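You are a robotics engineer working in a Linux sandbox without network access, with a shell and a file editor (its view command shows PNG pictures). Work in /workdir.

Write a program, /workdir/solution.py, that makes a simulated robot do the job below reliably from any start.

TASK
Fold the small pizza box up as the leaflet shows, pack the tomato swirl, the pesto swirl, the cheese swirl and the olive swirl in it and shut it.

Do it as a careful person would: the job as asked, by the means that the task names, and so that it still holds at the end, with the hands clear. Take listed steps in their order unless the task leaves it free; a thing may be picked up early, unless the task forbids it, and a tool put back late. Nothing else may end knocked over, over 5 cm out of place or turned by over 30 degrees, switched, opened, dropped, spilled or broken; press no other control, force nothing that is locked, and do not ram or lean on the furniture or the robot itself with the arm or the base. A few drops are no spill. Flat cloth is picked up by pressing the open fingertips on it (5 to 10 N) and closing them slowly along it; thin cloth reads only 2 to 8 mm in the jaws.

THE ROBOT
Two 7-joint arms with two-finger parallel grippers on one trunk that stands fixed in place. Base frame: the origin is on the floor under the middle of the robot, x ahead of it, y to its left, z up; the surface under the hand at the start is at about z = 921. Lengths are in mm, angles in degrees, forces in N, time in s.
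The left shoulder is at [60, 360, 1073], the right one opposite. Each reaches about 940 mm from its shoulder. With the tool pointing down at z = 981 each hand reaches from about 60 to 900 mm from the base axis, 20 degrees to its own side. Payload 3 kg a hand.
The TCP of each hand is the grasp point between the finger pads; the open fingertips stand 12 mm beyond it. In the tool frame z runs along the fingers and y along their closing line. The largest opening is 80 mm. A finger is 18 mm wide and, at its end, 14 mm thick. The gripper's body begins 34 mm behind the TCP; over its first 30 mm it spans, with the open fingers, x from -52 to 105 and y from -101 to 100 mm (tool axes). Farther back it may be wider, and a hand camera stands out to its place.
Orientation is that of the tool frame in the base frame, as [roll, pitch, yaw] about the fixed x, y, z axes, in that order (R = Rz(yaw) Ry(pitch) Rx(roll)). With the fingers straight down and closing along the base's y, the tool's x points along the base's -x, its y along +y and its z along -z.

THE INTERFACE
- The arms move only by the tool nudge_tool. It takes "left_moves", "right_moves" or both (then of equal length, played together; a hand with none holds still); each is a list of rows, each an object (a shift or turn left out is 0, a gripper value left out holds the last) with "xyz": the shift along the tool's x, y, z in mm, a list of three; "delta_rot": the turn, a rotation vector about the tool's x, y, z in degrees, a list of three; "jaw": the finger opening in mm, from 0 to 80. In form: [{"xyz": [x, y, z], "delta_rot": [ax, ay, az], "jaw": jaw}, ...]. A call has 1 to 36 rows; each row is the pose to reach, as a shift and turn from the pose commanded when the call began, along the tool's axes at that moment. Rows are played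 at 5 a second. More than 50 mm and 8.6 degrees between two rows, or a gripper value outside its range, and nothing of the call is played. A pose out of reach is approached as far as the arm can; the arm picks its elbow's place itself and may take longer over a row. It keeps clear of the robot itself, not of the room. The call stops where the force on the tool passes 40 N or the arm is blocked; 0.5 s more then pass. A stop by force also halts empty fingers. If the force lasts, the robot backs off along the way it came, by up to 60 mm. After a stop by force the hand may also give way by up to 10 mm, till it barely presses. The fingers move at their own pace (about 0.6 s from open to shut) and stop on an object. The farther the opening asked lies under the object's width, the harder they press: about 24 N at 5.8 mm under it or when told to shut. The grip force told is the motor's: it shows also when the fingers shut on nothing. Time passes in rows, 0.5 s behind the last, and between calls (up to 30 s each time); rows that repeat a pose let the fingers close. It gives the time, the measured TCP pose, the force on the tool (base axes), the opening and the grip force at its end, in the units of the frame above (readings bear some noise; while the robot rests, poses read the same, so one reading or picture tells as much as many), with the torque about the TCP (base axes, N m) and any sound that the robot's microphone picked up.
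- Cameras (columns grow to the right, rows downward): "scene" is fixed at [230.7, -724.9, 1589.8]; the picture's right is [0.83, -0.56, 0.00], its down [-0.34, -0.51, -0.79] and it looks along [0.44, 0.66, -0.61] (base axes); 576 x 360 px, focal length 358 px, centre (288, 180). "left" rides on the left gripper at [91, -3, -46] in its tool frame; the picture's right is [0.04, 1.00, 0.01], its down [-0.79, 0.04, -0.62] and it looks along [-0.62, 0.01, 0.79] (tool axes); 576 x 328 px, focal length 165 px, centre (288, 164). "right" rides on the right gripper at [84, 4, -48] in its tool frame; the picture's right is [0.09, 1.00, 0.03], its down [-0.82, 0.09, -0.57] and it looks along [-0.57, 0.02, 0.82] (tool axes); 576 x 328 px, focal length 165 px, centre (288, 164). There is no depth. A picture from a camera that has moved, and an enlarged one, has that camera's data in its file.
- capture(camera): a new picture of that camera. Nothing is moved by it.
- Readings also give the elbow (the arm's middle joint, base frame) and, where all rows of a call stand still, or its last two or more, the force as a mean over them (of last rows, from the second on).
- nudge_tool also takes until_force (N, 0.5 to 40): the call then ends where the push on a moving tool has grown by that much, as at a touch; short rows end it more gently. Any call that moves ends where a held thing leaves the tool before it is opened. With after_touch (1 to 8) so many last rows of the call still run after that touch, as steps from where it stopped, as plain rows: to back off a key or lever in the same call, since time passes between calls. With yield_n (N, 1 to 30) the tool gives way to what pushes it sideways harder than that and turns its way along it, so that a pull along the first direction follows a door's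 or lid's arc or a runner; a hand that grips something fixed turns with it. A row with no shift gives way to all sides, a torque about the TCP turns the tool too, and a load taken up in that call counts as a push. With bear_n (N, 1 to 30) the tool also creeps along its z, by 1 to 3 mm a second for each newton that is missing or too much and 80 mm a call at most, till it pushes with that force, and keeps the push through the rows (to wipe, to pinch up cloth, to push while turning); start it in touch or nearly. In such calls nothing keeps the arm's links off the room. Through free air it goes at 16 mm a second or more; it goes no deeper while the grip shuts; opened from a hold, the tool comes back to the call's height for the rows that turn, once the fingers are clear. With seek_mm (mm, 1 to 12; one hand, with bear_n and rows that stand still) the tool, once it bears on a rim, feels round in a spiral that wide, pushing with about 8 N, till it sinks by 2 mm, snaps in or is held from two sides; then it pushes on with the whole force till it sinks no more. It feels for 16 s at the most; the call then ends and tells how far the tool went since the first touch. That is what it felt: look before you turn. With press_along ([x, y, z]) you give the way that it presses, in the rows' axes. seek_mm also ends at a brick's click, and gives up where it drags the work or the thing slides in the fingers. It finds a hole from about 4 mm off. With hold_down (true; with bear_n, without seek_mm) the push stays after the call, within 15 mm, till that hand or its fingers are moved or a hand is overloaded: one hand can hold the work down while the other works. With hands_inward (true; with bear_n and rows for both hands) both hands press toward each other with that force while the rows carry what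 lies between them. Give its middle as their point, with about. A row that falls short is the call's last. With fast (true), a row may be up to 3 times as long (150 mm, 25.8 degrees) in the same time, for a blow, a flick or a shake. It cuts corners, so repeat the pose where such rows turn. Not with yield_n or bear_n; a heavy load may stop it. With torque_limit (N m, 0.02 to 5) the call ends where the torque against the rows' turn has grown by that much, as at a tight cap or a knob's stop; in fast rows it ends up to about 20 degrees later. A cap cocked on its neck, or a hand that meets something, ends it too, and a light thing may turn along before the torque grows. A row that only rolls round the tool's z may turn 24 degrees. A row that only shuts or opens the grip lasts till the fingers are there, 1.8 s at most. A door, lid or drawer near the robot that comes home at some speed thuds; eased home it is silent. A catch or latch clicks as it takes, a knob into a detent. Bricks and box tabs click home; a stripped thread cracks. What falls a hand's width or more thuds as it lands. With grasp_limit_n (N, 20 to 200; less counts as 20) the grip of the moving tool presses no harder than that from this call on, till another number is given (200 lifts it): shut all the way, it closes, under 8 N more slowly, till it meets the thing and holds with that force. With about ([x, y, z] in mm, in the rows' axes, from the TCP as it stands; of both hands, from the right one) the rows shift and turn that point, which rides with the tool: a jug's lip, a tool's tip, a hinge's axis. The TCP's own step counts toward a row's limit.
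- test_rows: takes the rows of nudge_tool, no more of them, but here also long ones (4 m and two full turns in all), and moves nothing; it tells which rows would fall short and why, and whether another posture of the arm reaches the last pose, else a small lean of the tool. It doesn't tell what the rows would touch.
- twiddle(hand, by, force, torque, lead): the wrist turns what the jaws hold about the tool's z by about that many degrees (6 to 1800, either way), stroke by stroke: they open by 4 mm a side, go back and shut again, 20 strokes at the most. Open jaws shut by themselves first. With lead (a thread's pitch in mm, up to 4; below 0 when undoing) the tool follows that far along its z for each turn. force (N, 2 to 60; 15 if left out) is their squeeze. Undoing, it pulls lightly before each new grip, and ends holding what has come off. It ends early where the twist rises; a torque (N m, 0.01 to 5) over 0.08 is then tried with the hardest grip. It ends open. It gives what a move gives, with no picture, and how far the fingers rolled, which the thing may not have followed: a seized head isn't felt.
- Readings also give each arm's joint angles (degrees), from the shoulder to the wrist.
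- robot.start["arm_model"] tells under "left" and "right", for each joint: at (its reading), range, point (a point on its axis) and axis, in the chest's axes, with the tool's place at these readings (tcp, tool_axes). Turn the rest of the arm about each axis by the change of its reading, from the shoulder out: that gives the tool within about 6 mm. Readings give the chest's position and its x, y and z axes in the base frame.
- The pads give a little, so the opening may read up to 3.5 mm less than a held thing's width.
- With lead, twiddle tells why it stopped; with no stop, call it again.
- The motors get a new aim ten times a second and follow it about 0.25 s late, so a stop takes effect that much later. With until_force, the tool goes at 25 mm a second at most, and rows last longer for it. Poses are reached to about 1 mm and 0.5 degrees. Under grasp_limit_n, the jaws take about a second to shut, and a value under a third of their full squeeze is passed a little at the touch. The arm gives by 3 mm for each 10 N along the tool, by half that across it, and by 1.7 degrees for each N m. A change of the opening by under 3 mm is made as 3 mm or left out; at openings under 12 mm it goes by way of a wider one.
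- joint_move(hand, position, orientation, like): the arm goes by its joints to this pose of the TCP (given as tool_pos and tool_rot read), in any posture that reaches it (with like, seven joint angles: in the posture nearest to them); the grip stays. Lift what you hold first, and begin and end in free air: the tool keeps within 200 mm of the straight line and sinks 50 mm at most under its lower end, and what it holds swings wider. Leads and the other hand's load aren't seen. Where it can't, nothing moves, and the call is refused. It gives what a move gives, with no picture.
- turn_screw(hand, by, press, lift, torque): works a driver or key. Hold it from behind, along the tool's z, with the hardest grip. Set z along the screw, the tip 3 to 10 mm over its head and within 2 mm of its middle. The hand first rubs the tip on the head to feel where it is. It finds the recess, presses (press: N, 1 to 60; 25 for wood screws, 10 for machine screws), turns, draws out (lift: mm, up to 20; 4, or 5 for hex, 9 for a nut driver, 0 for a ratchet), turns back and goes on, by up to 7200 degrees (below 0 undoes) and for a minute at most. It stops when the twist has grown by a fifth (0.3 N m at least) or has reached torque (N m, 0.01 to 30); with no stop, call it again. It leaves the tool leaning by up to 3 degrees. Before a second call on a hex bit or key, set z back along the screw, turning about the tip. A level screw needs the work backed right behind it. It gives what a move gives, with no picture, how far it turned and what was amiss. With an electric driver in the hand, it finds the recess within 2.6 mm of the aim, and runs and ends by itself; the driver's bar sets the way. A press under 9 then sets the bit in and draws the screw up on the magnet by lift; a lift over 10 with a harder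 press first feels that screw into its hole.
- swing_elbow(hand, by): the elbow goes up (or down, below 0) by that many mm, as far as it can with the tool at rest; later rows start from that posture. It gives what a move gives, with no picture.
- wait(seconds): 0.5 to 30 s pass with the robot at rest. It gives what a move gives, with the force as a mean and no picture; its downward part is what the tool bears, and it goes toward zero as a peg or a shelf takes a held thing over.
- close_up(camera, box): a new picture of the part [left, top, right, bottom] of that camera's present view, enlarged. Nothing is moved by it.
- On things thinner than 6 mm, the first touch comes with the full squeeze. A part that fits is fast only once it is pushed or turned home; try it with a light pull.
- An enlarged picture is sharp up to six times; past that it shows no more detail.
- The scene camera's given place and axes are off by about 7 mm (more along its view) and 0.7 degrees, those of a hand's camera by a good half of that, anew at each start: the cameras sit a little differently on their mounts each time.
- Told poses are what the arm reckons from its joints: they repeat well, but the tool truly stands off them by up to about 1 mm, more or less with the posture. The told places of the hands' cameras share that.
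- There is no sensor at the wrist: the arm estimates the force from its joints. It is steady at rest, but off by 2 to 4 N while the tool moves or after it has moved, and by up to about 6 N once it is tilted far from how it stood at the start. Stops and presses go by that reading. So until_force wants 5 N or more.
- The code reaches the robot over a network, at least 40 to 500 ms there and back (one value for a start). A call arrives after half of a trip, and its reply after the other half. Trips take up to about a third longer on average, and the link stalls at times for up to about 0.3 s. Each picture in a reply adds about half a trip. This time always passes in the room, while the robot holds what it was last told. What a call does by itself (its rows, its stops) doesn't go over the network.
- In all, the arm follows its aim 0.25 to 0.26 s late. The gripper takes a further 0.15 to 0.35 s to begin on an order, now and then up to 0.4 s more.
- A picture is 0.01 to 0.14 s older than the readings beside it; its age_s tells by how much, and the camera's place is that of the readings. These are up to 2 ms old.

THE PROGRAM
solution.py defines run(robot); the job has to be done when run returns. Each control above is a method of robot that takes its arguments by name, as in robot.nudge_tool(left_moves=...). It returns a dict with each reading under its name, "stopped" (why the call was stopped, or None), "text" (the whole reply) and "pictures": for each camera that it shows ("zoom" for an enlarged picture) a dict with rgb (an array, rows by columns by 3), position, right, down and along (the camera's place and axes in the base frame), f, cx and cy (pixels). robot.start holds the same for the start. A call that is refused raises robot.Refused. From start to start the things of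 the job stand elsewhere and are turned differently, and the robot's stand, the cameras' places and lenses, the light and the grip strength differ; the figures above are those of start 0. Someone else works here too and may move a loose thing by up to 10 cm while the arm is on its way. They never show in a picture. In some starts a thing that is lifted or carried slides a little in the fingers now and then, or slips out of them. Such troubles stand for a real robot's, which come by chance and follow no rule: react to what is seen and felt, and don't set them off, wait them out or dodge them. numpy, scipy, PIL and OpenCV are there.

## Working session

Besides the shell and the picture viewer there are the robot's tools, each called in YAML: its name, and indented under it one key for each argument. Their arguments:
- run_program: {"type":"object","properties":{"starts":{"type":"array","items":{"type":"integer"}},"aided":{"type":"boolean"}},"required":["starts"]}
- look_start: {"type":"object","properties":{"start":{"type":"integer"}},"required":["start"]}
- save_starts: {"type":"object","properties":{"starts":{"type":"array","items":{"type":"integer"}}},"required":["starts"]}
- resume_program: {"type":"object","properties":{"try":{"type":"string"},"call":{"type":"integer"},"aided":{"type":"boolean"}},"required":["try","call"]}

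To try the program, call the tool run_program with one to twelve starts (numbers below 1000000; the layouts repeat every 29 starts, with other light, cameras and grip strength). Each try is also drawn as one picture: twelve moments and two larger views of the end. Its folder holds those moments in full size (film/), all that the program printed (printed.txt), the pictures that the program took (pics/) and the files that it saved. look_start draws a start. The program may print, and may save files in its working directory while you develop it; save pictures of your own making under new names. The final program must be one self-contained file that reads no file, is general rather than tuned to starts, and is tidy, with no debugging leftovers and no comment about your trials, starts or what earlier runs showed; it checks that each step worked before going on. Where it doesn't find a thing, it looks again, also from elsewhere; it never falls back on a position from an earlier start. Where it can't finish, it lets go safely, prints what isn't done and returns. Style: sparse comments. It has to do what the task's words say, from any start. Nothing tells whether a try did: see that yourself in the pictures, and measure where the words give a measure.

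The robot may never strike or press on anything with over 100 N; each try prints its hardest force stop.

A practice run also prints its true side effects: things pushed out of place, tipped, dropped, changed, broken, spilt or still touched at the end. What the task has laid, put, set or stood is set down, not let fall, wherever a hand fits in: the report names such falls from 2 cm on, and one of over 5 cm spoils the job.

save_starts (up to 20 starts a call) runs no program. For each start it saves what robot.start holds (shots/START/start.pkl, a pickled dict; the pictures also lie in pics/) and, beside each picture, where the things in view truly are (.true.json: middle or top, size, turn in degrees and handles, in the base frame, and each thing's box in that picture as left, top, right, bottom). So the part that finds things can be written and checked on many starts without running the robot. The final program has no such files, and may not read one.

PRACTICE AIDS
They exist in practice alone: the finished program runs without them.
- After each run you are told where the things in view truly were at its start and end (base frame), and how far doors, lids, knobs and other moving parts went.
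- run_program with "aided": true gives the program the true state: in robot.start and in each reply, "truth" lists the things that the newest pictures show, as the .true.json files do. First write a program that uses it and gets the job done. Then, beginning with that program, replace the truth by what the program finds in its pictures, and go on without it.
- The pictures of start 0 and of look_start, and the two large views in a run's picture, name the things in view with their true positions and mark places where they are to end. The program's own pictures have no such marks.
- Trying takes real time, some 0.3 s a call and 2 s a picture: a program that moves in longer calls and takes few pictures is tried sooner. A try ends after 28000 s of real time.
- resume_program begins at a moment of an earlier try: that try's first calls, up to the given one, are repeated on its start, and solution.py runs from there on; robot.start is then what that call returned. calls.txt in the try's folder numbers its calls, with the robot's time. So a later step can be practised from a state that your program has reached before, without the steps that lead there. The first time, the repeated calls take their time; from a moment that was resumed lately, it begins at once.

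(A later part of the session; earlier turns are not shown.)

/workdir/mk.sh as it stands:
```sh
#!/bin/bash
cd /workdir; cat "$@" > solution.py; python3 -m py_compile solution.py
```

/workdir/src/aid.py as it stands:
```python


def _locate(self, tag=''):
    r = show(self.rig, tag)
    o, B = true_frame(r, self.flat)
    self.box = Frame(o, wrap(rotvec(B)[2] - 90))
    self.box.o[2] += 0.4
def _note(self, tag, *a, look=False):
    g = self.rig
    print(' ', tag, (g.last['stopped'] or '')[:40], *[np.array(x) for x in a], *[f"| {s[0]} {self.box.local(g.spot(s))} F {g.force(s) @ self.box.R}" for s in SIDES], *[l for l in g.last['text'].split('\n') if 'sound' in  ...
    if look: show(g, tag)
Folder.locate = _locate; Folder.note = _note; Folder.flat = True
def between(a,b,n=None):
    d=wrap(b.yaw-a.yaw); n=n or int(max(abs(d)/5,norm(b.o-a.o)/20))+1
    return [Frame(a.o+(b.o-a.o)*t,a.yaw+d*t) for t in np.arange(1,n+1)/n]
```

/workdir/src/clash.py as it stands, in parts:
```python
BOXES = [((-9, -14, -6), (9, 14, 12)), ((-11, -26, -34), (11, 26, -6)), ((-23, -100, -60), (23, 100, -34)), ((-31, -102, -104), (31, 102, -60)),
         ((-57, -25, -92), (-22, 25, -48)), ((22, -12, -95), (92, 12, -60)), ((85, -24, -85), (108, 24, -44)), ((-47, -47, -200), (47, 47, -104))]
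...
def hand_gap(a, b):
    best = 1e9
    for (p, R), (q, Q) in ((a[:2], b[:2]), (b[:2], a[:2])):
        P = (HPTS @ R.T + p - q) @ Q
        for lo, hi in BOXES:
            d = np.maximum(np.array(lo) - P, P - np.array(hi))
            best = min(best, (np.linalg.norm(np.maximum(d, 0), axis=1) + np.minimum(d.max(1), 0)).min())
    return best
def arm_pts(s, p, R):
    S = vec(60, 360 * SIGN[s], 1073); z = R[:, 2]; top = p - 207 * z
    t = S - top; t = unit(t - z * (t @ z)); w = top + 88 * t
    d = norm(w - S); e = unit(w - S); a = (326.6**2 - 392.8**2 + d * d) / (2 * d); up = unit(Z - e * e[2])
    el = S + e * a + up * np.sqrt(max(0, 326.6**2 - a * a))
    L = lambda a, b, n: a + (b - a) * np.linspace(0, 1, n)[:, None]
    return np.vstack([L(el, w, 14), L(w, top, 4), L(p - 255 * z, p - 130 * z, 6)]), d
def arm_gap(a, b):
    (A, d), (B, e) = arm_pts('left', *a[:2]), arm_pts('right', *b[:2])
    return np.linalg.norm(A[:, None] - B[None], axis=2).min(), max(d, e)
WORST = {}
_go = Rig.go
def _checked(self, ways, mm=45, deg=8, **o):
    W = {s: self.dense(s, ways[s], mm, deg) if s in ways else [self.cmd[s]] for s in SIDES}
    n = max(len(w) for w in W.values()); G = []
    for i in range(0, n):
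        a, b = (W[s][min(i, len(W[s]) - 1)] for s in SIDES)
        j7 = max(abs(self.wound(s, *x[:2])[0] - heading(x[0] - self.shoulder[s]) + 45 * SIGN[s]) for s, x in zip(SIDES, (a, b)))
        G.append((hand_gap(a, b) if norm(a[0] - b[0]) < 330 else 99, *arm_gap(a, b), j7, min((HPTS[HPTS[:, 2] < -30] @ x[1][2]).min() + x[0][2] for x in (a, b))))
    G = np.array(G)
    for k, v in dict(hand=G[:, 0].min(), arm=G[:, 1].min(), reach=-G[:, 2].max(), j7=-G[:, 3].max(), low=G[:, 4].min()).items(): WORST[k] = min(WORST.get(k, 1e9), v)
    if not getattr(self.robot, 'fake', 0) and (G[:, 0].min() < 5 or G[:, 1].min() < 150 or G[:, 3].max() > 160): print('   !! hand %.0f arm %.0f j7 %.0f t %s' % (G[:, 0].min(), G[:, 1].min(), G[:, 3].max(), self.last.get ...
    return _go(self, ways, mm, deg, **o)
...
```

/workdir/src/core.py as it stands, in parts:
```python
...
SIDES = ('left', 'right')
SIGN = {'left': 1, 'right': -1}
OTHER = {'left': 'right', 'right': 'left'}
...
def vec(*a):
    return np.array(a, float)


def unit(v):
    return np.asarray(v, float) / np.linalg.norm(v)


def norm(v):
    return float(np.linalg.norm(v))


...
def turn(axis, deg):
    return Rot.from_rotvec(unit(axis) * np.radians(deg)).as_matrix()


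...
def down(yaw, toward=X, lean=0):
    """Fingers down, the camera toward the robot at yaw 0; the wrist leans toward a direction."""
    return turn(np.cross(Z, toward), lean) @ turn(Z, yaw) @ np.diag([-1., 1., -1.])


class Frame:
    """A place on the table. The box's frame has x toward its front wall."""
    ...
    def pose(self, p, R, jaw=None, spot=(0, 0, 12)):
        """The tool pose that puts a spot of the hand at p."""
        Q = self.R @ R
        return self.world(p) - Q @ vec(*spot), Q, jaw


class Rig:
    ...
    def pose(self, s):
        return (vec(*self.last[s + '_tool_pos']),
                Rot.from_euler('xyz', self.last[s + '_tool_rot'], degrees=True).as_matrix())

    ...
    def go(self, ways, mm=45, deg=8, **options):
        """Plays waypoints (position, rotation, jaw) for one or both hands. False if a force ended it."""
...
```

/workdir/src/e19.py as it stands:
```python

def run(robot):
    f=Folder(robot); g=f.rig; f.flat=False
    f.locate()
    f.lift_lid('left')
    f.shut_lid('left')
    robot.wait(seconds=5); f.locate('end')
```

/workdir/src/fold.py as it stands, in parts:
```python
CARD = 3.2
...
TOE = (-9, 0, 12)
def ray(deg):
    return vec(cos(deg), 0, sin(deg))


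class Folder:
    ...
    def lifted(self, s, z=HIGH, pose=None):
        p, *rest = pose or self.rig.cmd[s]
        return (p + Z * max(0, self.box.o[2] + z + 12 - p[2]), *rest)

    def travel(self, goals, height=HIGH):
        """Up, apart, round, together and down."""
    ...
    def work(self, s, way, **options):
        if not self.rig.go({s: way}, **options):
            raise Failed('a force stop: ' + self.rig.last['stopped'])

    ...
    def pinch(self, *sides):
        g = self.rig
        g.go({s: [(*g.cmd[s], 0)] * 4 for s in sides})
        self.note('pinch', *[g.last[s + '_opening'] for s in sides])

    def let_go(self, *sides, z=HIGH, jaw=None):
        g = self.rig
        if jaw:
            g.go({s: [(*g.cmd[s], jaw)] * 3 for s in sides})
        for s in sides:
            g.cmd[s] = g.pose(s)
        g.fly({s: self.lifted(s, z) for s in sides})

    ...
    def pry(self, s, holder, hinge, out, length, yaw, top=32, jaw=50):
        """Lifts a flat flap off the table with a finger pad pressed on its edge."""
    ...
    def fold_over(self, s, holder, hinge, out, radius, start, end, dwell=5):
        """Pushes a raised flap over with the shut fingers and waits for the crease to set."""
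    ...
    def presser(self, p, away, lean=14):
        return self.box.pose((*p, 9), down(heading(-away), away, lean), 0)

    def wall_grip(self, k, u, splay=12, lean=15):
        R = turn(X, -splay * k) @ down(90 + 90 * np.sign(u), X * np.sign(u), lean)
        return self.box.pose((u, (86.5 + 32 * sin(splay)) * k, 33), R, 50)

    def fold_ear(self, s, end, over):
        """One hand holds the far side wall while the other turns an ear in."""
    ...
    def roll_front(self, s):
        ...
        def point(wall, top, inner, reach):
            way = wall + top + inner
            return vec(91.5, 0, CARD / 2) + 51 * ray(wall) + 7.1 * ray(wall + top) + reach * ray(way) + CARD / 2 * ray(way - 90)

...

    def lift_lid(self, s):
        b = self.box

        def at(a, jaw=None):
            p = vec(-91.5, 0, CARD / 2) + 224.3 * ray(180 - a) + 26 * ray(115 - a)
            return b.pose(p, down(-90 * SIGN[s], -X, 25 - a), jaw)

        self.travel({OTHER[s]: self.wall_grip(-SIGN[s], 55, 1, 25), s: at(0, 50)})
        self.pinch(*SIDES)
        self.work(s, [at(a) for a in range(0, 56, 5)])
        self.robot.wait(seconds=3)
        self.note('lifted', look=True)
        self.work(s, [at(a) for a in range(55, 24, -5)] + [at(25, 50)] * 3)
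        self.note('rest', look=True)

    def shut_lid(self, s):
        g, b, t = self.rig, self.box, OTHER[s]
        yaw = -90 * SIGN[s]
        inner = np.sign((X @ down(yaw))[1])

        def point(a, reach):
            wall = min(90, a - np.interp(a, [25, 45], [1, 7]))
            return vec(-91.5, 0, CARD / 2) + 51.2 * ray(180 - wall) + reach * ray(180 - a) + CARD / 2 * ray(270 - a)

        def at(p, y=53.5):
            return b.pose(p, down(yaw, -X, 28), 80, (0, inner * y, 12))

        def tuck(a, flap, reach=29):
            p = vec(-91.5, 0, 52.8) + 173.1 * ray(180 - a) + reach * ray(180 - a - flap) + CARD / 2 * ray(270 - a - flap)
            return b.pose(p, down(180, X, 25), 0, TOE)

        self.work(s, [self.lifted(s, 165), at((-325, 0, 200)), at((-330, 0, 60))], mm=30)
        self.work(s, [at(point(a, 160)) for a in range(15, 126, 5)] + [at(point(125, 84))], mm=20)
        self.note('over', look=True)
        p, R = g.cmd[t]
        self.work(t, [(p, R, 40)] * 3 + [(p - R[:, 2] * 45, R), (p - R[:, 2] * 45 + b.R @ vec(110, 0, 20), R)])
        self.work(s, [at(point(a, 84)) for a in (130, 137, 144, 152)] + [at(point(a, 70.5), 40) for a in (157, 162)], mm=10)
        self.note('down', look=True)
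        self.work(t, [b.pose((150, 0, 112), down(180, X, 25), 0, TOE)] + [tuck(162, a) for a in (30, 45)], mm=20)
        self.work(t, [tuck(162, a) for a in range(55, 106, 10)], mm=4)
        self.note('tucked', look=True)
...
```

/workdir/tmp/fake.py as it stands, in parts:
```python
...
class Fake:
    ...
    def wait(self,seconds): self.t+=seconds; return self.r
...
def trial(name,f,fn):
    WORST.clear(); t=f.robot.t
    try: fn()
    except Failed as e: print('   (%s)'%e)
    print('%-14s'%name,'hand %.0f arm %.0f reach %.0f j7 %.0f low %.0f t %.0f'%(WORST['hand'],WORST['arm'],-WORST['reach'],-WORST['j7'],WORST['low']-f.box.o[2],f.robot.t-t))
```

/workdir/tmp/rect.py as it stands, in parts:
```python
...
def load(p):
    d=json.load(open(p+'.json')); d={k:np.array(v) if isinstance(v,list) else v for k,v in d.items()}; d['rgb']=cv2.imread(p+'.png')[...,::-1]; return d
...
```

View /workdir/runs/036_start26/film.png

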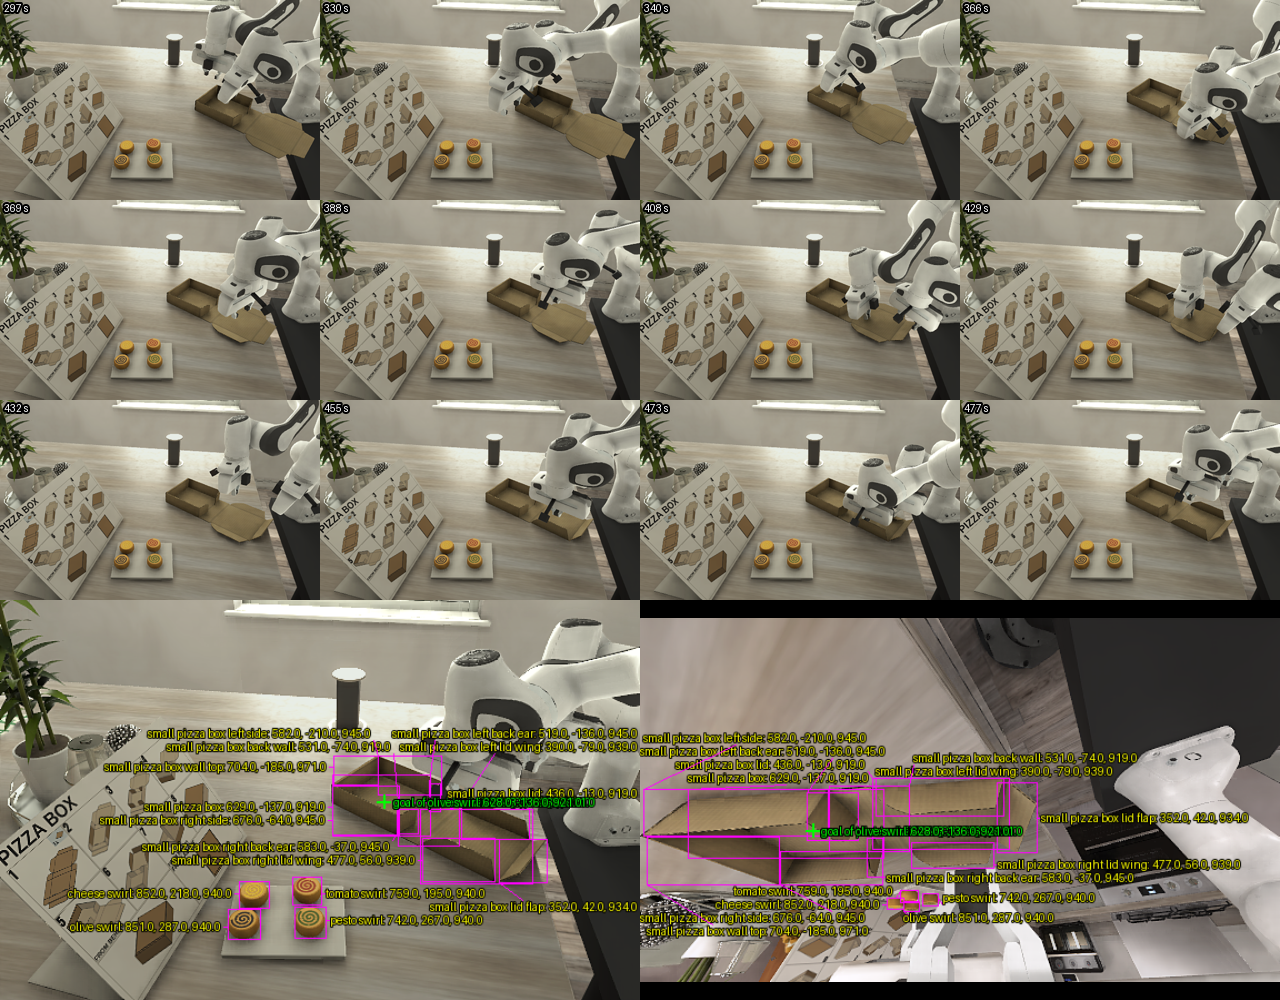

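resume_program:
  try: "036_start26"
  call: 231
  aided: true

```text
start 26: the program crashed; ended at 504 s after 10 calls; force stops 0; side effects: bake box lid is still touched; bake box left side is still touched; picture: runs/037_start26/film.png
truly, at the start (base frame, mm): small pizza box middle [706.0, -223.0, 919.0], turned 60.0 degrees; tomato swirl middle [759.0, 195.0, 940.0], turned -152.0 degrees; small pizza box inside top [704.0, -223.0, 920.0], turned 60.0 degrees; pesto swirl middle [742.0, 267.0, 940.0], turned -112.0 degrees; cheese swirl middle [852.0, 218.0, 940.0], turned -30.0 degrees; olive swirl middle [851.0, 287.0, 940.0], turned -65.0 degrees; small pizza box left lid wing middle [453.0, -197.0, 919.0], turned to 0.0 degrees (shut 90.0, open 0.0); small pizza box left back ear middle [549.0, -263.0, 919.0], turned to 0.0 degrees (shut 90.0, open 0.0); small pizza box lid middle [506.0, -110.0, 919.0], turned to 0.0 degrees (shut 90.0, open 0.0); small pizza box back wall middle [604.0, -165.0, 919.0], turned to -0.0 degrees (shut 90.0, open 0.0); small pizza box lid flap middle [413.0, -57.0, 919.0], turned to 0.0 degrees (shut 90.0, open 0.0); small pizza box right lid wing middle [554.0, -20.0, 919.0], turned to 0.0 degrees (shut 90.0, open 0.0); small pizza box left side middle [650.0, -321.0, 919.0], turned to 0.0 degrees (shut 90.0, open 0.0); small serving board middle [785.0, 254.0, 923.0], turned -82.0 degrees; small pizza box right back ear middle [660.0, -68.0, 919.0], turned to 0.0 degrees (shut 90.0, open 0.0); small pizza box right side middle [761.0, -126.0, 919.0], turned to 0.0 degrees (shut 90.0, open 0.0)
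truly, at the end (base frame, mm): small pizza box middle [632.0, -138.0, 920.0], turned 56.0 degrees; tomato swirl middle [759.0, 195.0, 940.0], turned -152.0 degrees; small pizza box inside top [630.0, -137.0, 921.0], turned 56.0 degrees; pesto swirl middle [742.0, 267.0, 940.0], turned -112.0 degrees; cheese swirl middle [852.0, 218.0, 940.0], turned -30.0 degrees; olive swirl middle [851.0, 287.0, 940.0], turned -65.0 degrees; small pizza box lid flap middle [589.0, -110.0, 1110.0], turned to 47.4 degrees (shut 90.0, open 0.0); small pizza box left side middle [583.0, -210.0, 945.0], turned to 88.8 degrees (shut 90.0, open 0.0); small pizza box lid middle [545.0, -80.0, 1023.0], turned to 85.9 degrees (shut 90.0, open 0.0); small pizza box inner wall middle [702.0, -185.0, 946.0], turned to 100.3 degrees (shut 90.0, open 0.0); small pizza box wall top middle [706.0, -187.0, 971.0], turned to 78.8 degrees (shut 90.0, open 0.0); small pizza box front wall middle [708.0, -189.0, 945.0], turned to 89.6 degrees (shut 90.0, open 0.0); small pizza box left lid wing middle [517.0, -158.0, 1019.0], turned to 93.7 degrees (shut 90.0, open 0.0); small pizza box right lid wing middle [606.0, -25.0, 1019.0], turned to 96.2 degrees (shut 90.0, open 0.0); small pizza box right back ear middle [601.0, -44.0, 946.0], turned to 112.5 degrees (shut 90.0, open 0.0); small pizza box back wall middle [536.0, -74.0, 932.0], turned to 26.4 degrees (shut 90.0, open 0.0)
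truly, parts that move: small pizza box left lid wing turns from 90 (shut) to 0 (open) degrees: 0 at the start, 0 to 159.6 on the way, 93.7 at the end; small pizza box left back ear turns from 90 (shut) to 0 (open) degrees: 0 at the start, 0 to 118.2 on the way, 118.2 at the end; small pizza box lid turns from 90 (shut) to 0 (open) degrees: 0 at the start, 0 to 85.9 on the way, 85.9 at the end; small pizza box back wall turns from 90 (shut) to 0 (open) degrees: -0 at the start, -0.1 to 26.4 on the way, 26.4 at the end; small pizza box lid flap turns from 90 (shut) to 0 (open) degrees: 0 at the start, 0 to 83.4 on the way, 47.4 at the end; small pizza box right lid wing turns from 90 (shut) to 0 (open) degrees: 0 at the start, 0 to 163.8 on the way, 96.2 at the end; small pizza box left side turns from 90 (shut) to 0 (open) degrees: 0 at the start, 0 to 89.2 on the way, 88.8 at the end; small pizza box right back ear turns from 90 (shut) to 0 (open) degrees: 0 at the start, 0 to 112.5 on the way, 112.5 at the end
##  476.9 [629.0, -137.0, 919.0] 57.0  lber 79 llwg 94 lse 89 lfp 47 rber 79 rlwg 96 rse 89 wtp 79
  pinch  2.3 2.9 | l [-326.9    0.4   25.7] F [ 0.5  1.9 -0.2] | r [ 54.9 -86.9  32.2] F [-1.2 -0.8 -0.9]
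  lifted  | l [-206.3    0.6  208.1] F [0.3 0.9 0.1] | r [ 55.4 -87.3  33.6] F [-1.1  0.2  2.7]
## lifted 487.9 [628.0, -136.0, 923.0] 57.0 3 fwl 90 iwl 100 lfer 90 llwg 94 lse 89 ld 39 lfp 57 rlwg 96 rse 89 wtp 79
  rest  | l [-294.3    0.2  122.5] F [0.8 2.2 0.2] | r [ 55.1 -87.2  32.4] F [ 0.  -1.2  0.4]
## rest 495.2 [629.0, -137.0, 921.0] 57.0 1 fwl 90 iwl 100 lber 80 lfer 90 llwg 94 lse 89 ld 15 lfp 47 rlwg 96 wtp 79
Traceback (most recent call last):
  File "solution.py", line 509, in run
    f.shut_lid('left')
    ~~~~~~~~~~^^^^^^^^
  File "solution.py", line 398, in shut_lid
    self.work(s, [at(point(a, 160)) for a in range(15, 126, 5)] + [at(point(125, 84))], mm=20)
    ~~~~~~~~~^^^^^^^^^^^^^^^^^^^^^^^^^^^^^^^^^^^^^^^^^^^^^^^^^^^^^^^^^^^^^^^^^^^^^^^^^^^^^^^^^
  File "solution.py", line 216, in work
    if not self.rig.go({s: way}, **options):
           ~~~~~~~~~~~^^^^^^^^^^^^^^^^^^^^^
  File "solution.py", line 502, in _checked
    return _go(self, ways, mm, deg, **o)
  File "solution.py", line 140, in go
    raise Failed('the %s hand fell short of its pose' % s + self.last['text'])
<run_path>.Failed: the left hand fell short of its posetime_s: 503.8
left_tool_pos: [580.4, -106.1, 1089.4]
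left_tool_rot: [152.5, 0.1, 57.1]
left_force: [-1.4, 3.7, 1.1]
left_moment: [0.05, 0.41, -0.15]
left_opening: 80.1
left_gripper_force: 0.1
left_joint angles: [-80.3, -27.9, 115.9, 105.8, 33.7, 37.0, -101.3]
left_elbow: [103.2, 169.9, 1335.0]
left hand out of reach, approached as far as the arm can: row 24 (row 24: the arm would meet the other arm; short by 4.0 mm and 0.0 degrees)
right_tool_pos: [633.2, -243.8, 960.4]
right_tool_rot: [-179.0, 25.0, -32.8]
right_force: [2.6, -2.5, -1.4]
right_moment: [0.07, 0.12, -0.21]
right_opening: 2.9
right_gripper_force: 29.8
right_joint angles: [32.1, 27.0, -29.9, 99.9, 28.6, 79.3, -155.5]
right_elbow: [256.9, -284.8, 1322.3]
left joints allow a turn about the tool's z of: [0.0, -130.0]
chest position: [-0.1, 0.0, 1073.1]
chest axes: [[1.0, 0.0, 0.0], [0.0, 1.0, 0.0], [0.0, 0.0, 1.0]]
```

```bash
cd /workdir && python3 - <<'E'
s=open('src/fold.py').read()
a=s.index("    def lift_lid"); b=s.index("    def shut_lid")
s=s[:a]+'''    def lift_lid(self, s, top=90):
        b = self.box

        def at(a, jaw=None):
            flap, taut = np.interp(a, [0, 25], [62, 52]), np.interp(a, [0, 30], [0, 5])
            p = vec(-91.5, 30 * SIGN[s], CARD / 2) + (224.3 + taut) * ray(180 - a) + 24 * ray(180 - flap - a)
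            return b.pose(p, down(-90 * SIGN[s], -X, 88 - flap - a), jaw)

        self.travel({OTHER[s]: self.wall_grip(-SIGN[s], 10, 1, 32), s: at(0, 50)})
        self.pinch(*SIDES)
        self.work(s, [at(a) for a in range(0, top + 1, 5)])
        self.robot.wait(seconds=6)
        self.note('lifted', look=True)
        self.work(s, [at(a) for a in range(top, 49, -5)] + [at(50, 50)] * 3)
        self.note('rest', look=True)

'''+s[b:]
s=s.replace('''        self.work(s, [self.lifted(s, 165), at((-325, 0, 200)), at((-330, 0, 60))], mm=30)
        self.work(s, [at(point(a, 160)) for a in range(15, 126, 5)] + [at(point(125, 84))], mm=20)''','''        self.work(s, [self.lifted(s, 250), at((-290, 0, 260)), at((-290, 0, 130))], mm=30)
        self.work(s, [at(point(a, 155)) for a in range(40, 106, 5)] + [at(point(a, r)) for a, r in ((112, 130), (118, 100), (125, 84))], mm=20)''')
s=s.replace("return b.pose(p, down(yaw, -X, 28), 80, (0, inner * y, 12))","return b.pose(p + Y * 30 * SIGN[s], down(yaw, -X, 28), 80, (0, inner * y, 12))")
open('src/fold.py','w').write(s)
E
cat > tmp/t1.py <<'E'
exec(open('/workdir/tmp/fake.py').read())
for psi in (-33,-20):
  f=Folder(Fake()); f.box=Frame((629,-137,918),psi); print(psi)
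  park=lambda:f.travel({s:(vec(450,300*SIGN[s],1100),down(0),50) for s in SIDES})
  park();trial('lift',f,lambda:f.lift_lid('left'))
  trial('shut',f,lambda:f.shut_lid('left'))
L=(vec(580.4, -106.1, 1089.4),Rot.from_euler('xyz',[152.5, 0.1, 57.1],degrees=True).as_matrix())
R=(vec(633.2, -243.8, 960.4),Rot.from_euler('xyz',[-179.0, 25.0, -32.8],degrees=True).as_matrix())
print(hand_gap(L,R),arm_gap(L,R))
E
python3 tmp/t1.py; ls runs/037_start26/film
```

```text
-33
lift           hand 42 arm 171 reach 854 j7 89 low 20 t 22
shut           hand 6 arm 204 reach 723 j7 96 low 23 t 34
-20
lift           hand 42 arm 171 reach 838 j7 106 low 20 t 23
shut           hand 6 arm 177 reach 757 j7 108 low 23 t 34
83.92680310732398 (np.float64(247.66660011142798), 573.8228618952236)
00_329s.png
01_349s.png
02_369s.png
03_395s.png
04_417s.png
05_440s.png
06_467s.png
07_477s.png
08_477s.png
09_492s.png
10_495s.png
11_504s.png
```

View /workdir/runs/037_start26/film.png

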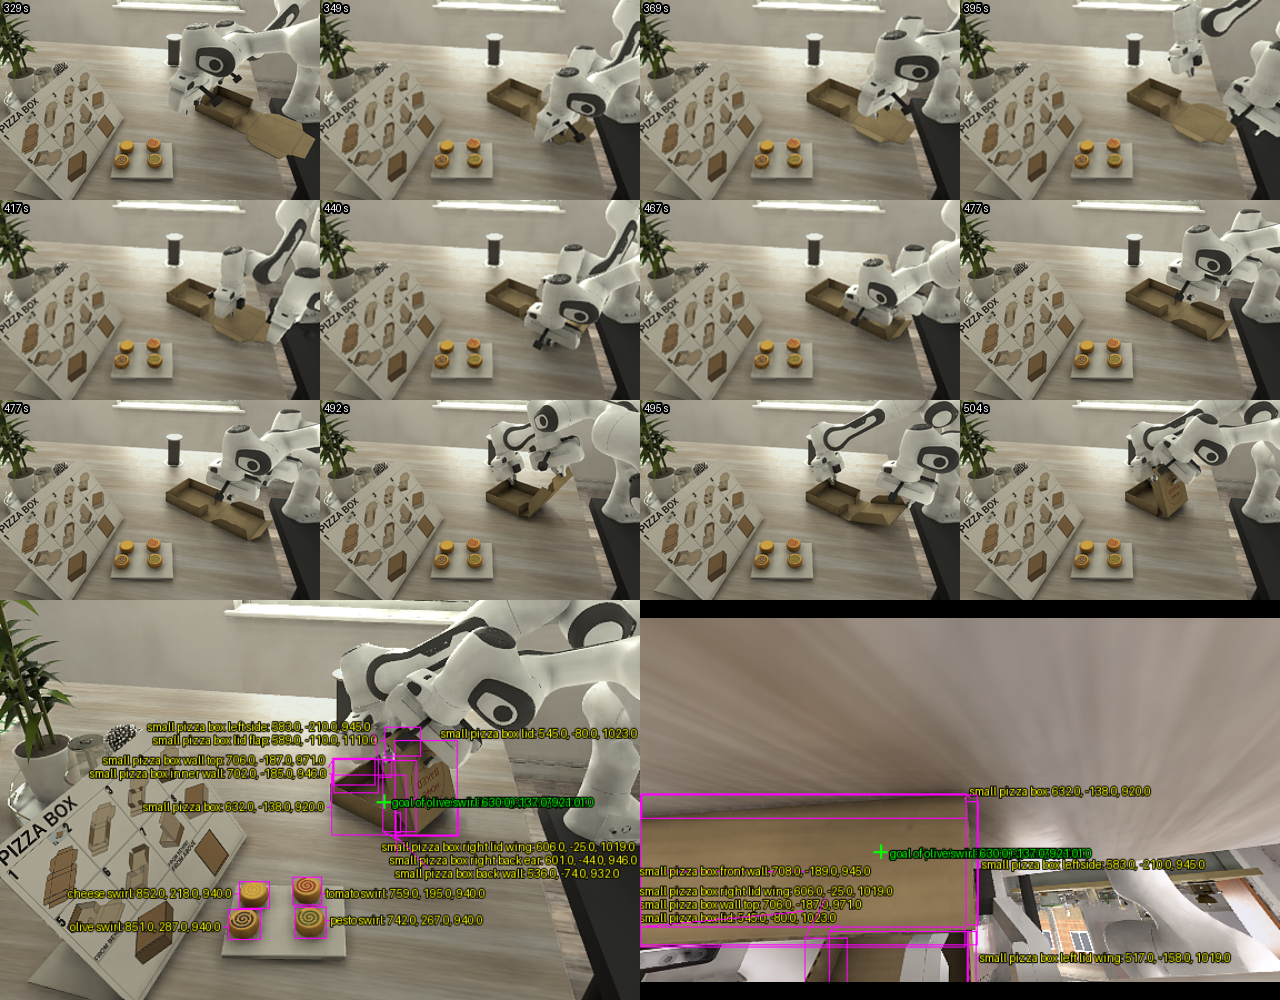

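```bash
cd /workdir && cat tmp/armfit.py; python3 - <<'E'
import pickle,numpy as np
from scipy.spatial.transform import Rotation as Rot
np.set_printoptions(precision=1,suppress=True,linewidth=200)
st=pickle.load(open('shots/26/start.pkl','rb'))
print(st['arm_model']['left'])
def fk(s,q):
    m=st['arm_model'][s]; P=np.array(m['point'],float); A=np.array(m['axis'],float); t=np.array(m['tcp'],float)
    P=np.vstack([P,t])
    for i in range(7):
        R=Rot.from_rotvec(A[i]*np.radians(q[i]-m['at'][i])).as_matrix()
        P[i+1:]=(P[i+1:]-P[i])@R.T+P[i]; A[i+1:]=A[i+1:]@R.T
    return P+st['chest position'],A
L,AL=fk('left',[-80.3, -27.9, 115.9, 105.8, 33.7, 37.0, -101.3]); R,AR=fk('right',[32.1, 27.0, -29.9, 99.9, 28.6, 79.3, -155.5])
print(L,AL,R,AR,sep='\n')
E
```

```text
import pickle,re,numpy as np,sys
exec(open('src/core.py').read()); exec(open('src/clash.py').read().split('_go =')[0])
o=pickle.load(open('runs/026_start26/probe.pkl','rb'))
def arm(s,p,R):
    S=vec(60,360*SIGN[s],1073); z=R[:,2]; top=p-207*z
    t=S-top; t=unit(t-z*(t@z)); w=top+88*t
    d=norm(w-S); e=unit(w-S); a=(326.6**2-392.8**2+d*d)/(2*d); up=unit(Z-e*e[2])
    return [S+e*a+up*np.sqrt(max(0,326.6**2-a*a)),w,top,p-110*z],d
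def pts(a,b,n=8): return a+(b-a)*np.linspace(0,1,n)[:,None]
def dist(A,B): return np.linalg.norm(A[:,None]-B[None],axis=2).min()
res=[]
for W,t in o:
    if 'stretched' in t or ('short' in t and 'other arm' not in t): continue
    f=[int(x) for x in re.findall(r'\(row (\d+): the arm would meet',t)]
    f=min(f) if f else None
    D=[]
    for i in range(1,27):
        a,b=(arm(s,*W[s][i])[0] for s in SIDES)
        P=[[pts(x[0],x[1],14),pts(x[1],x[2],4),pts(x[2]+(x[2]-x[3])*.5,x[3])] for x in (a,b)]
        D.append([dist(P[0][i_],P[1][j]) for i_ in range(3) for j in range(3)]+[hand_gap(W['left'][i],W['right'][i])])
    D=np.array(D)
    res.append((f,D))
np.set_printoptions(precision=0,suppress=True,linewidth=200)
for f,D in res:
    if f: print(f,D[f-2], D[f-2,:9].min().round())
ok=np.array([D[:(f-2 if f else 26)].min(0) for f,D in res])
print(np.sort(ok[:,:9].min(1))[:40]); print(np.sort(ok[:,9])[:40])
{'at': [0.6, -10.42, 3.24, 116.38, 0.53, 74.04, 3.48], 'range': [[-164.0, 164.0], [-99.0, 99.0], [-164.0, 164.0], [6.0, 174.0], [-164.0, 164.0], [-33.0, 179.0], [-209.0, 119.0]], 'point': [[60.0, 360.0, 0.0], [60.0, 360.0, 0.0], [2.9, 360.6, 310.8], [83.8, 355.1, 325.7], [474.9, 329.5, 299.3], [474.9, 329.5, 299.3], [562.7, 324.0, 192.3]], 'axis': [[0.0, 0.0, -1.0], [0.0105, 0.9999, 0.0], [0.1808, -0.0019, -0.9835], [0.066, 0.9978, 0.0102], [-0.9595, 0.0607, 0.2752], [0.0635, 0.998, 0.0013], [0.0002, -0.0013, 1.0]], 'slides': [False, False, False, False, False, False, False], 'tcp': [562.7, 324.2, 92.3], 'tool_axes': [[-1.0, 0.0028, 0.0002], [0.0028, 1.0, 0.0013], [-0.0002, 0.0013, -1.0]]}
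[[  59.9  360.  1073.1]
 [  59.9  360.  1073.1]
 [  35.   214.3 1352.4]
 [ 102.7  170.4 1335.6]
 [ 426.8  -26.5 1233.2]
 [ 426.8  -26.5 1233.2]
 [ 541.8  -80.6 1178. ]
 [ 580.4 -105.8 1089.3]]
[[ 0.   0.  -1. ]
 [-1.   0.2  0. ]
 [ 0.1  0.5 -0.9]
 [ 0.6  0.7  0.4]
 [-0.8  0.4  0.4]
 [ 0.4  0.9 -0.1]
 [-0.4  0.3  0.9]]
[[  59.9 -360.  1073.1]
 [  59.9 -360.  1073.1]
 [ 181.4 -283.8 1354.7]
 [ 257.3 -284.7 1322.2]
 [ 623.9 -285.7 1181.4]
 [ 623.9 -285.7 1181.4]
 [ 667.7 -268.5 1051.1]
 [ 633.  -244.2  960.5]]
[[ 0.   0.   1. ]
 [-0.5  0.8  0. ]
 [ 0.4  0.2  0.9]
 [-0.1  1.  -0.2]
 [ 0.8 -0.1 -0.5]
 [ 0.2  1.   0.2]
 [-0.3  0.2 -0.9]]
```

```bash
cd /workdir && python3 - <<'E'
s=open('src/clash.py').read()
a=s.index("def arm_pts"); b=s.index("WORST = {}")
s=s[:a]+'''def arm_pts(s, p, R):
    S = vec(60, 360 * SIGN[s], 1073); z = R[:, 2]; top = p - 207 * z
    t = S - top; t = unit(t - z * (t @ z)); w = top + 88 * t
    d = norm(w - S); e = unit(w - S); a = (326.6**2 - 392.8**2 + d * d) / (2 * d); up = unit(Z - e * e[2])
    el = S + e * a + up * np.sqrt(max(0, 326.6**2 - a * a))
    lat = np.cross(z, t); f = unit(el - w)
    sp = [(w + f * r + lat * l, k) for r, l, k in ((0, 78, 52), (50, 75, 48), (100, 65, 45), (150, 45, 48), (200, 15, 58), (260, 0, 58), (320, 0, 62), (390, 0, 75), (0, 0, 50))]
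    sp += [((w + top) / 2 - 25 * z, 52), (top - 35 * z, 48), (top + 20 * z, 46), (p - 130 * z, 48)]
    return np.array([c for c, k in sp]), np.array([k for c, k in sp]), d
def arm_gap(a, b):
    (A, ra, d), (B, rb, e) = arm_pts('left', *a[:2]), arm_pts('right', *b[:2])
    best = (np.linalg.norm(A[:, None] - B[None], axis=2) - ra[:, None] - rb[None]).min()
    for C, r, (p, R) in ((A, ra, b[:2]), (B, rb, a[:2])):
        P = (C - p) @ R
        for lo, hi in BOXES:
            best = min(best, (np.linalg.norm(np.maximum(np.maximum(np.array(lo) - P, P - np.array(hi)), 0), axis=1) - r).min())
    return best, max(d, e)
'''+s[b:]
s=s.replace("G[:, 1].min() < 150","G[:, 1].min() < 20")
open('src/clash.py','w').write(s)
E
cat > tmp/t2.py <<'E'
exec(open('/workdir/tmp/fake.py').read())
L=(vec(580.4, -106.1, 1089.4),Rot.from_euler('xyz',[152.5, 0.1, 57.1],degrees=True).as_matrix())
R=(vec(633.2, -243.8, 960.4),Rot.from_euler('xyz',[-179.0, 25.0, -32.8],degrees=True).as_matrix())
print(hand_gap(L,R),arm_gap(L,R))
for psi in (-45,-33,-20):
  f=Folder(Fake()); f.box=Frame((485,-90,918),psi); print(psi)
  for s in SIDES:
    k=SIGN[s]
    trial('pry',f,lambda:f.pry(s,f.presser((0,-43*k),-Y*k,18),vec(0,86.5*k,0),Y*k,51,0))
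    trial('over',f,lambda:f.fold_over(s,f.presser((0,-40*k),-Y*k,8),vec(0,86.5*k,0),Y*k,42,4,142))
  for s in SIDES:
    for end in (1,-1): trial('ear',f,lambda:f.fold_ear(s,end,140))
  trial('front',f,lambda:f.roll_front('right'))
  f.box=Frame((625,-137,918),psi)
  for s in SIDES:
    k=SIGN[s]
    trial('wpry',f,lambda:f.pry(s,f.presser((-215,-42*k),-Y*k,18),vec(-252,82.2*k,0),Y*k,42.3,-15*k))
    trial('wover',f,lambda:f.fold_over(s,f.presser((-195,-42*k),-Y*k,8),vec(-262,82.2*k,0),Y*k,34,4,165))
  trial('fpry',f,lambda:f.pry('left',f.presser((-185,18),X,18),vec(-315.8,-19,0),-X,41.7,-105))
  trial('fover',f,lambda:f.fold_over('left',f.presser((-190,0),X,8),vec(-315.8,0,0),-X,34,4,92))
E
sed -i "s/except Failed as e: print('   (%s)'%e)/except Failed as e: pass/" tmp/fake.py; python3 tmp/t2.py
```

```text
83.92680310732398 (np.float64(22.77589777562558), 573.8228618952236)
-45
pry            hand 5 arm 39 reach 576 j7 65 low 15 t 36
over           hand 27 arm 48 reach 586 j7 65 low 36 t 22
pry            hand 5 arm 39 reach 586 j7 120 low 15 t 38
over           hand 27 arm 48 reach 569 j7 118 low 36 t 22
ear            hand 39 arm 60 reach 689 j7 129 low 50 t 23
ear            hand 39 arm 69 reach 656 j7 146 low 50 t 26
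ear            hand 39 arm 84 reach 478 j7 105 low 50 t 25
ear            hand 39 arm 66 reach 688 j7 155 low 50 t 26
['']
front          hand 22 arm 49 reach 688 j7 152 low 33 t 46
wpry           hand 18 arm 36 reach 474 j7 42 low 15 t 36
wover          hand 20 arm 47 reach 492 j7 74 low 32 t 23
wpry           hand 18 arm 36 reach 508 j7 123 low 15 t 37
wover          hand 20 arm 47 reach 519 j7 123 low 32 t 23
fpry           hand 21 arm 31 reach 535 j7 77 low 15 t 38
fover          hand 31 arm 36 reach 534 j7 80 low 36 t 22
-33
pry            hand 5 arm 39 reach 549 j7 65 low 15 t 36
over           hand 27 arm 48 reach 550 j7 53 low 36 t 22
pry            hand 5 arm 39 reach 548 j7 105 low 15 t 38
over           hand 27 arm 48 reach 552 j7 103 low 36 t 22
ear            hand 39 arm 71 reach 672 j7 114 low 50 t 23
ear            hand 39 arm 78 reach 645 j7 131 low 50 t 26
ear            hand 39 arm 73 reach 470 j7 93 low 50 t 25
ear            hand 39 arm 74 reach 661 j7 143 low 50 t 26
['']
front          hand 22 arm 36 reach 661 j7 140 low 33 t 46
wpry           hand 18 arm 36 reach 487 j7 51 low 15 t 36
wover          hand 20 arm 47 reach 443 j7 56 low 32 t 23
wpry           hand 18 arm 36 reach 478 j7 108 low 15 t 37
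wover          hand 20 arm 47 reach 501 j7 107 low 32 t 23
fpry           hand 21 arm 14 reach 515 j7 77 low 15 t 38
fover          hand 31 arm 16 reach 513 j7 75 low 36 t 22
-20
pry            hand 5 arm 39 reach 519 j7 65 low 15 t 36
over           hand 27 arm 48 reach 518 j7 60 low 36 t 22
pry            hand 5 arm 39 reach 521 j7 90 low 15 t 38
over           hand 27 arm 48 reach 537 j7 87 low 36 t 22
ear            hand 39 arm 84 reach 649 j7 97 low 50 t 23
ear            hand 39 arm 84 reach 630 j7 115 low 50 t 26
ear            hand 39 arm 55 reach 487 j7 104 low 50 t 25
ear            hand 39 arm 56 reach 626 j7 128 low 50 t 26
['']
front          hand 22 arm 15 reach 630 j7 128 low 33 t 46
wpry           hand 18 arm 19 reach 503 j7 66 low 15 t 36
wover          hand 20 arm 47 reach 420 j7 50 low 32 t 23
wpry           hand 18 arm 36 reach 460 j7 89 low 15 t 37
wover          hand 20 arm 47 reach 494 j7 87 low 32 t 23
fpry           hand 21 arm -9 reach 495 j7 95 low 15 t 38
fover          hand 31 arm 6 reach 493 j7 93 low 36 t 22
```

```bash
cd /workdir && python3 - <<'E'
s=open('src/fold.py').read()
a=s.index("    def lift_lid")
s=s[:a]+'''    def lift_lid(self, s, top=66):
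        b = self.box

        def at(a, jaw=None):
            flap, taut = np.interp(a, [0, 25], [62, 52]), np.interp(a, [0, 30], [0, 7])
            p = vec(-91.5, 25 * SIGN[s], CARD / 2) + (224.3 + taut) * ray(180 - a) + 24 * ray(180 - flap - a)
            return b.pose(p, down(-90 * SIGN[s], -X, 88 - flap - a), jaw)

        self.travel({OTHER[s]: self.wall_grip(-SIGN[s], 25, 1, 30), s: at(0, 50)})
        self.pinch(*SIDES)
        self.work(s, [at(a) for a in range(0, top + 1, 6)])
        self.robot.wait(seconds=5)
        self.note('lifted', look=True)
        self.work(s, [at(a) for a in range(top, 35, -6)] + [at(36, 50)] * 3)
        self.note('rest', look=True)

    def shut_lid(self, s):
        g, b, t = self.rig, self.box, OTHER[s]
        yaw = -90 * SIGN[s]
        inner = np.sign((X @ down(yaw))[1])

        def point(a, reach):
            wall = np.interp(a, [0, 60, 105, 125], [0, 58, 68, 90])
            return vec(-91.5, 0, CARD / 2) + 51.2 * ray(180 - wall) + reach * ray(180 - a) + CARD / 2 * ray(270 - a)

        def at(p, y=53.5, lean=30):
            return b.pose(p + Y * 25 * SIGN[s], turn(X, -8 * SIGN[s]) @ down(yaw, -X, lean), 80, (0, inner * y, 12))

        def tuck(a, flap, reach=29):
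            p = vec(-91.5, -10 * SIGN[s], 52.8) + 173.1 * ray(180 - a) + reach * ray(180 - a - flap) + CARD / 2 * ray(270 - a - flap)
            return b.pose(p, down(180, X, 25), 0, TOE)

        self.work(s, [self.lifted(s, 215), at((-305, 0, 235)), at((-310, 0, 90))], mm=30)
        self.work(s, [at(point(a, 150)) for a in range(25, 106, 5)], mm=20)
        self.note('up', look=True)
        self.work(s, [at(point(a, r)) for a, r in ((107, 120), (108, 70), (108, 35), (115, 30), (125, 28))], mm=10)
        self.robot.wait(seconds=3)
        self.note('wall', look=True)
        self.work(s, [at(point(a, r)) for a, r in ((128, 50), (132, 84))], mm=10)
        self.note('over', look=True)
        p, R = g.cmd[t]
        self.work(t, [(p, R, 40)] * 3 + [(p - R[:, 2] * 45, R), (p - R[:, 2] * 45 + b.R @ vec(130, 0, 20), R)])
        self.note('loose', look=True)
        self.work(s, [at(point(a, 84)) for a in (137, 144, 152)] + [at(point(a, 70.5), 40, 28) for a in (157, 162)], mm=10)
        self.note('down', look=True)
        self.work(t, [b.pose((150, 0, 112), down(180, X, 25), 0, TOE)] + [tuck(162, a) for a in (30, 45)], mm=20)
        self.work(t, [tuck(162, a) for a in range(55, 106, 10)], mm=4)
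        self.note('tucked', look=True)
        g.go({s: [at(point(a, 70.5), 40, 28) for a in range(163, 170)], t: [tuck(a, 105, 29 - (a - 162) / 2) for a in range(163, 170)]})
        self.note('in', look=True)
        self.work(t, [b.pose(p, down(180, X, lean), 0) for p, lean in (((108, -10, 66), 25), ((108, -20, 100), 15), ((66, -30, 100), 10))], mm=15)
        self.note('free', look=True)
        self.work(t, [b.pose((66, -30, 49), down(180, X, 10))], mm=5)
        self.robot.wait(seconds=6)
        self.note('pressed', look=True)
        self.let_go(*SIDES)
'''
open('src/fold.py','w').write(s)
E
cat > tmp/t1.py <<'E'
exec(open('/workdir/tmp/fake.py').read())
def note(self,tag,*a,**k):
    if WORST: print('    %-10s'%tag,'hand %.0f arm %.0f reach %.0f j7 %.0f low %.0f'%(WORST['hand'],WORST['arm'],-WORST['reach'],-WORST['j7'],WORST['low']-self.box.o[2]))
    WORST.clear()
Folder.note=note
for psi in (-33,-50):
  f=Folder(Fake()); f.box=Frame((629,-137,918),psi); print(psi)
  park=lambda:f.travel({s:(vec(450,300*SIGN[s],1100),down(0),50) for s in SIDES})
  park();trial('lift',f,lambda:f.lift_lid('left') or WORST.update(hand=0,arm=0,reach=0,j7=0,low=0))
  trial('shut',f,lambda:f.shut_lid('left'))
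E
python3 tmp/t1.py
```

```text
-33
    pinch      hand 99 arm 279 reach 589 j7 90 low 20
    lifted     hand 99 arm 60 reach 687 j7 89 low 20
    rest       hand 99 arm 60 reach 687 j7 89 low 27
lift           hand 0 arm 0 reach 0 j7 0 low -918 t 19
    up         hand 99 arm 92 reach 564 j7 89 low 27
    wall       hand 98 arm 94 reach 564 j7 89 low 27
    over       hand 81 arm 92 reach 564 j7 89 low 27
    loose      hand 81 arm 92 reach 699 j7 98 low 27
    down       hand 172 arm 196 reach 699 j7 98 low 48
    tucked     hand 52 arm 99 reach 723 j7 97 low 48
    in         hand 51 arm 92 reach 654 j7 88 low 40
    free       hand 26 arm 76 reach 670 j7 89 low 40
    pressed    hand 20 arm 47 reach 592 j7 87 low 40
shut           hand 23 arm 47 reach 603 j7 87 low 81 t 41
-50
    pinch      hand 99 arm 310 reach 538 j7 70 low 20
    lifted     hand 99 arm 92 reach 693 j7 70 low 20
    rest       hand 99 arm 92 reach 693 j7 70 low 27
lift           hand 0 arm 0 reach 0 j7 0 low -918 t 18
    up         hand 99 arm 122 reach 512 j7 70 low 27
    wall       hand 98 arm 123 reach 512 j7 70 low 27
    over       hand 81 arm 107 reach 512 j7 70 low 27
    loose      hand 81 arm 107 reach 622 j7 83 low 27
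    down       hand 172 arm 223 reach 622 j7 83 low 48
    tucked     hand 52 arm 102 reach 668 j7 82 low 48
    in         hand 51 arm 99 reach 609 j7 72 low 40
    free       hand 26 arm 76 reach 621 j7 74 low 40
    pressed    hand 20 arm 55 reach 562 j7 71 low 40
shut           hand 23 arm 54 reach 573 j7 71 low 81 t 41
```

```bash
cd /workdir && ./mk.sh src/core.py src/fold.py src/dev.py src/aid.py src/clash.py src/e19.py
```

```text
(no output)
```

resume_program:
  try: "036_start26"
  call: 231
  aided: true

```text
start 26: the program crashed; ended at 507 s after 12 calls; force stops 1, the hardest at 49 N; side effects: bake box flap is still touched; bake box left side is still touched; bake box lid is still touched; picture: runs/038_start26/film.png
truly, at the start (base frame, mm): small pizza box middle [706.0, -223.0, 919.0], turned 60.0 degrees; tomato swirl middle [759.0, 195.0, 940.0], turned -152.0 degrees; small pizza box inside top [704.0, -223.0, 920.0], turned 60.0 degrees; pesto swirl middle [742.0, 267.0, 940.0], turned -112.0 degrees; cheese swirl middle [852.0, 218.0, 940.0], turned -30.0 degrees; olive swirl middle [851.0, 287.0, 940.0], turned -65.0 degrees; small pizza box left lid wing middle [453.0, -197.0, 919.0], turned to 0.0 degrees (shut 90.0, open 0.0); small pizza box left back ear middle [549.0, -263.0, 919.0], turned to 0.0 degrees (shut 90.0, open 0.0); small pizza box lid middle [506.0, -110.0, 919.0], turned to 0.0 degrees (shut 90.0, open 0.0); small pizza box back wall middle [604.0, -165.0, 919.0], turned to -0.0 degrees (shut 90.0, open 0.0); small pizza box lid flap middle [413.0, -57.0, 919.0], turned to 0.0 degrees (shut 90.0, open 0.0); small pizza box right lid wing middle [554.0, -20.0, 919.0], turned to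 0.0 degrees (shut 90.0, open 0.0); small pizza box left side middle [650.0, -321.0, 919.0], turned to 0.0 degrees (shut 90.0, open 0.0); small serving board middle [785.0, 254.0, 923.0], turned -82.0 degrees; small pizza box right back ear middle [660.0, -68.0, 919.0], turned to 0.0 degrees (shut 90.0, open 0.0); small pizza box right side middle [761.0, -126.0, 919.0], turned to 0.0 degrees (shut 90.0, open 0.0)
truly, at the end (base frame, mm): small pizza box middle [635.0, -141.0, 920.0], turned 57.0 degrees; tomato swirl middle [759.0, 195.0, 940.0], turned -152.0 degrees; small pizza box inside top [634.0, -140.0, 921.0], turned 57.0 degrees; pesto swirl middle [742.0, 267.0, 940.0], turned -112.0 degrees; cheese swirl middle [852.0, 218.0, 940.0], turned -30.0 degrees; olive swirl middle [851.0, 287.0, 940.0], turned -65.0 degrees; small pizza box left side middle [588.0, -214.0, 945.0], turned to 88.9 degrees (shut 90.0, open 0.0); small pizza box lid flap middle [531.0, -74.0, 1084.0], turned to 111.1 degrees (shut 90.0, open 0.0); small pizza box lid middle [515.0, -64.0, 1006.0], turned to 89.8 degrees (shut 90.0, open 0.0); small pizza box right lid wing middle [575.0, -7.0, 1009.0], turned to 96.2 degrees (shut 90.0, open 0.0); small pizza box inner wall middle [707.0, -186.0, 948.0], turned to 100.3 degrees (shut 90.0, open 0.0); small pizza box wall top middle [710.0, -188.0, 972.0], turned to 78.8 degrees (shut 90.0, open 0.0); small pizza box front wall middle [713.0, -190.0, 946.0], turned to 89.6 degrees (shut 90.0, open 0.0); small pizza box left lid wing middle [488.0, -143.0, 1009.0], turned to 93.4 degrees (shut 90.0, open 0.0); small pizza box left back ear middle [526.0, -140.0, 945.0], turned to 81.5 degrees (shut 90.0, open 0.0); small pizza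 box right back ear middle [589.0, -41.0, 945.0], turned to 81.6 degrees (shut 90.0, open 0.0)
truly, parts that move: small pizza box left lid wing turns from 90 (shut) to 0 (open) degrees: 0 at the start, 0 to 93.5 on the way, 93.4 at the end; small pizza box left back ear turns from 90 (shut) to 0 (open) degrees: 0 at the start, 0 to 81.9 on the way, 81.5 at the end; small pizza box lid turns from 90 (shut) to 0 (open) degrees: 0 at the start, 0 to 89.9 on the way, 89.8 at the end; small pizza box back wall turns from 90 (shut) to 0 (open) degrees: -0 at the start, -0.6 to 27.5 on the way, 0.4 at the end; small pizza box lid flap turns from 90 (shut) to 0 (open) degrees: 0 at the start, 0 to 111.1 on the way, 111.1 at the end; small pizza box right lid wing turns from 90 (shut) to 0 (open) degrees: 0 at the start, 0 to 96.3 on the way, 96.2 at the end; small pizza box left side turns from 90 (shut) to 0 (open) degrees: 0 at the start, 0 to 89.2 on the way, 88.9 at the end; small pizza box right back ear turns from 90 (shut) to 0 (open) degrees: 0 at the start, 0 to 81.6 on the way, 81.6 at the end
##  476.9 [629.0, -137.0, 919.0] 57.0  lber 79 llwg 94 lse 89 lfp 47 rber 79 rlwg 96 rse 89 wtp 79
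  pinch  2.6 2.9 | l [-324.9   24.9   25.6] F [7.  1.2 2.2] | r [ 22.9 -85.8  32.1] F [-5.9 -0.5  0.8]
  lifted  | l [-173.9   25.3  233.9] F [ 0.4  1.  -2. ] | r [ 25.9 -86.1  37.3] F [-4.   0.5 10.9]
## lifted 487.8 [633.0, -138.0, 928.0] 58.0 5 bwl 28 fwl 90 iwl 100 lber 82 llwg 94 lse 89 ld 38 lfp 49 rlwg 96 wtp 79
  rest  | l [-279.1   25.2  162.4] F [ 0.2  2.1 -1. ] | r [ 25.  -86.1  34.7] F [-2.7  0.9  4.9]
## rest 497.0 [633.0, -139.0, 924.0] 58.0 3 bwl 7 fwl 90 iwl 100 lber 82 llwg 93 lse 89 ld 15 lfp 47 rlwg 96 wtp 79
  up  | l [-119.8   21.8  168.5] F [0.5 2.6 0.8] | r [ 25.1 -86.8  32.3] F [-0.2 -0.8 -1.8]
## up 504.3 [635.0, -141.0, 919.0] 57.0  fwl 90 iwl 100 lber 82 llwg 93 lse 89 ld 76 lfp 93 rber 82 rlwg 96 wtp 79
Traceback (most recent call last):
  File "solution.py", line 523, in run
    f.shut_lid('left')
    ~~~~~~~~~~^^^^^^^^
  File "solution.py", line 401, in shut_lid
    self.work(s, [at(point(a, r)) for a, r in ((107, 120), (108, 70), (108, 35), (115, 30), (125, 28))], mm=10)
    ~~~~~~~~~^^^^^^^^^^^^^^^^^^^^^^^^^^^^^^^^^^^^^^^^^^^^^^^^^^^^^^^^^^^^^^^^^^^^^^^^^^^^^^^^^^^^^^^^^^^^^^^^^^
  File "solution.py", line 217, in work
    raise Failed('a force stop: ' + self.rig.last['stopped'])
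<run_path>.Failed: a force stop: stopped in row 7 (left hand): the force on the tool passed its limit at 49 N (the readings are from after the stop); the commanded pose is now the measured one
```

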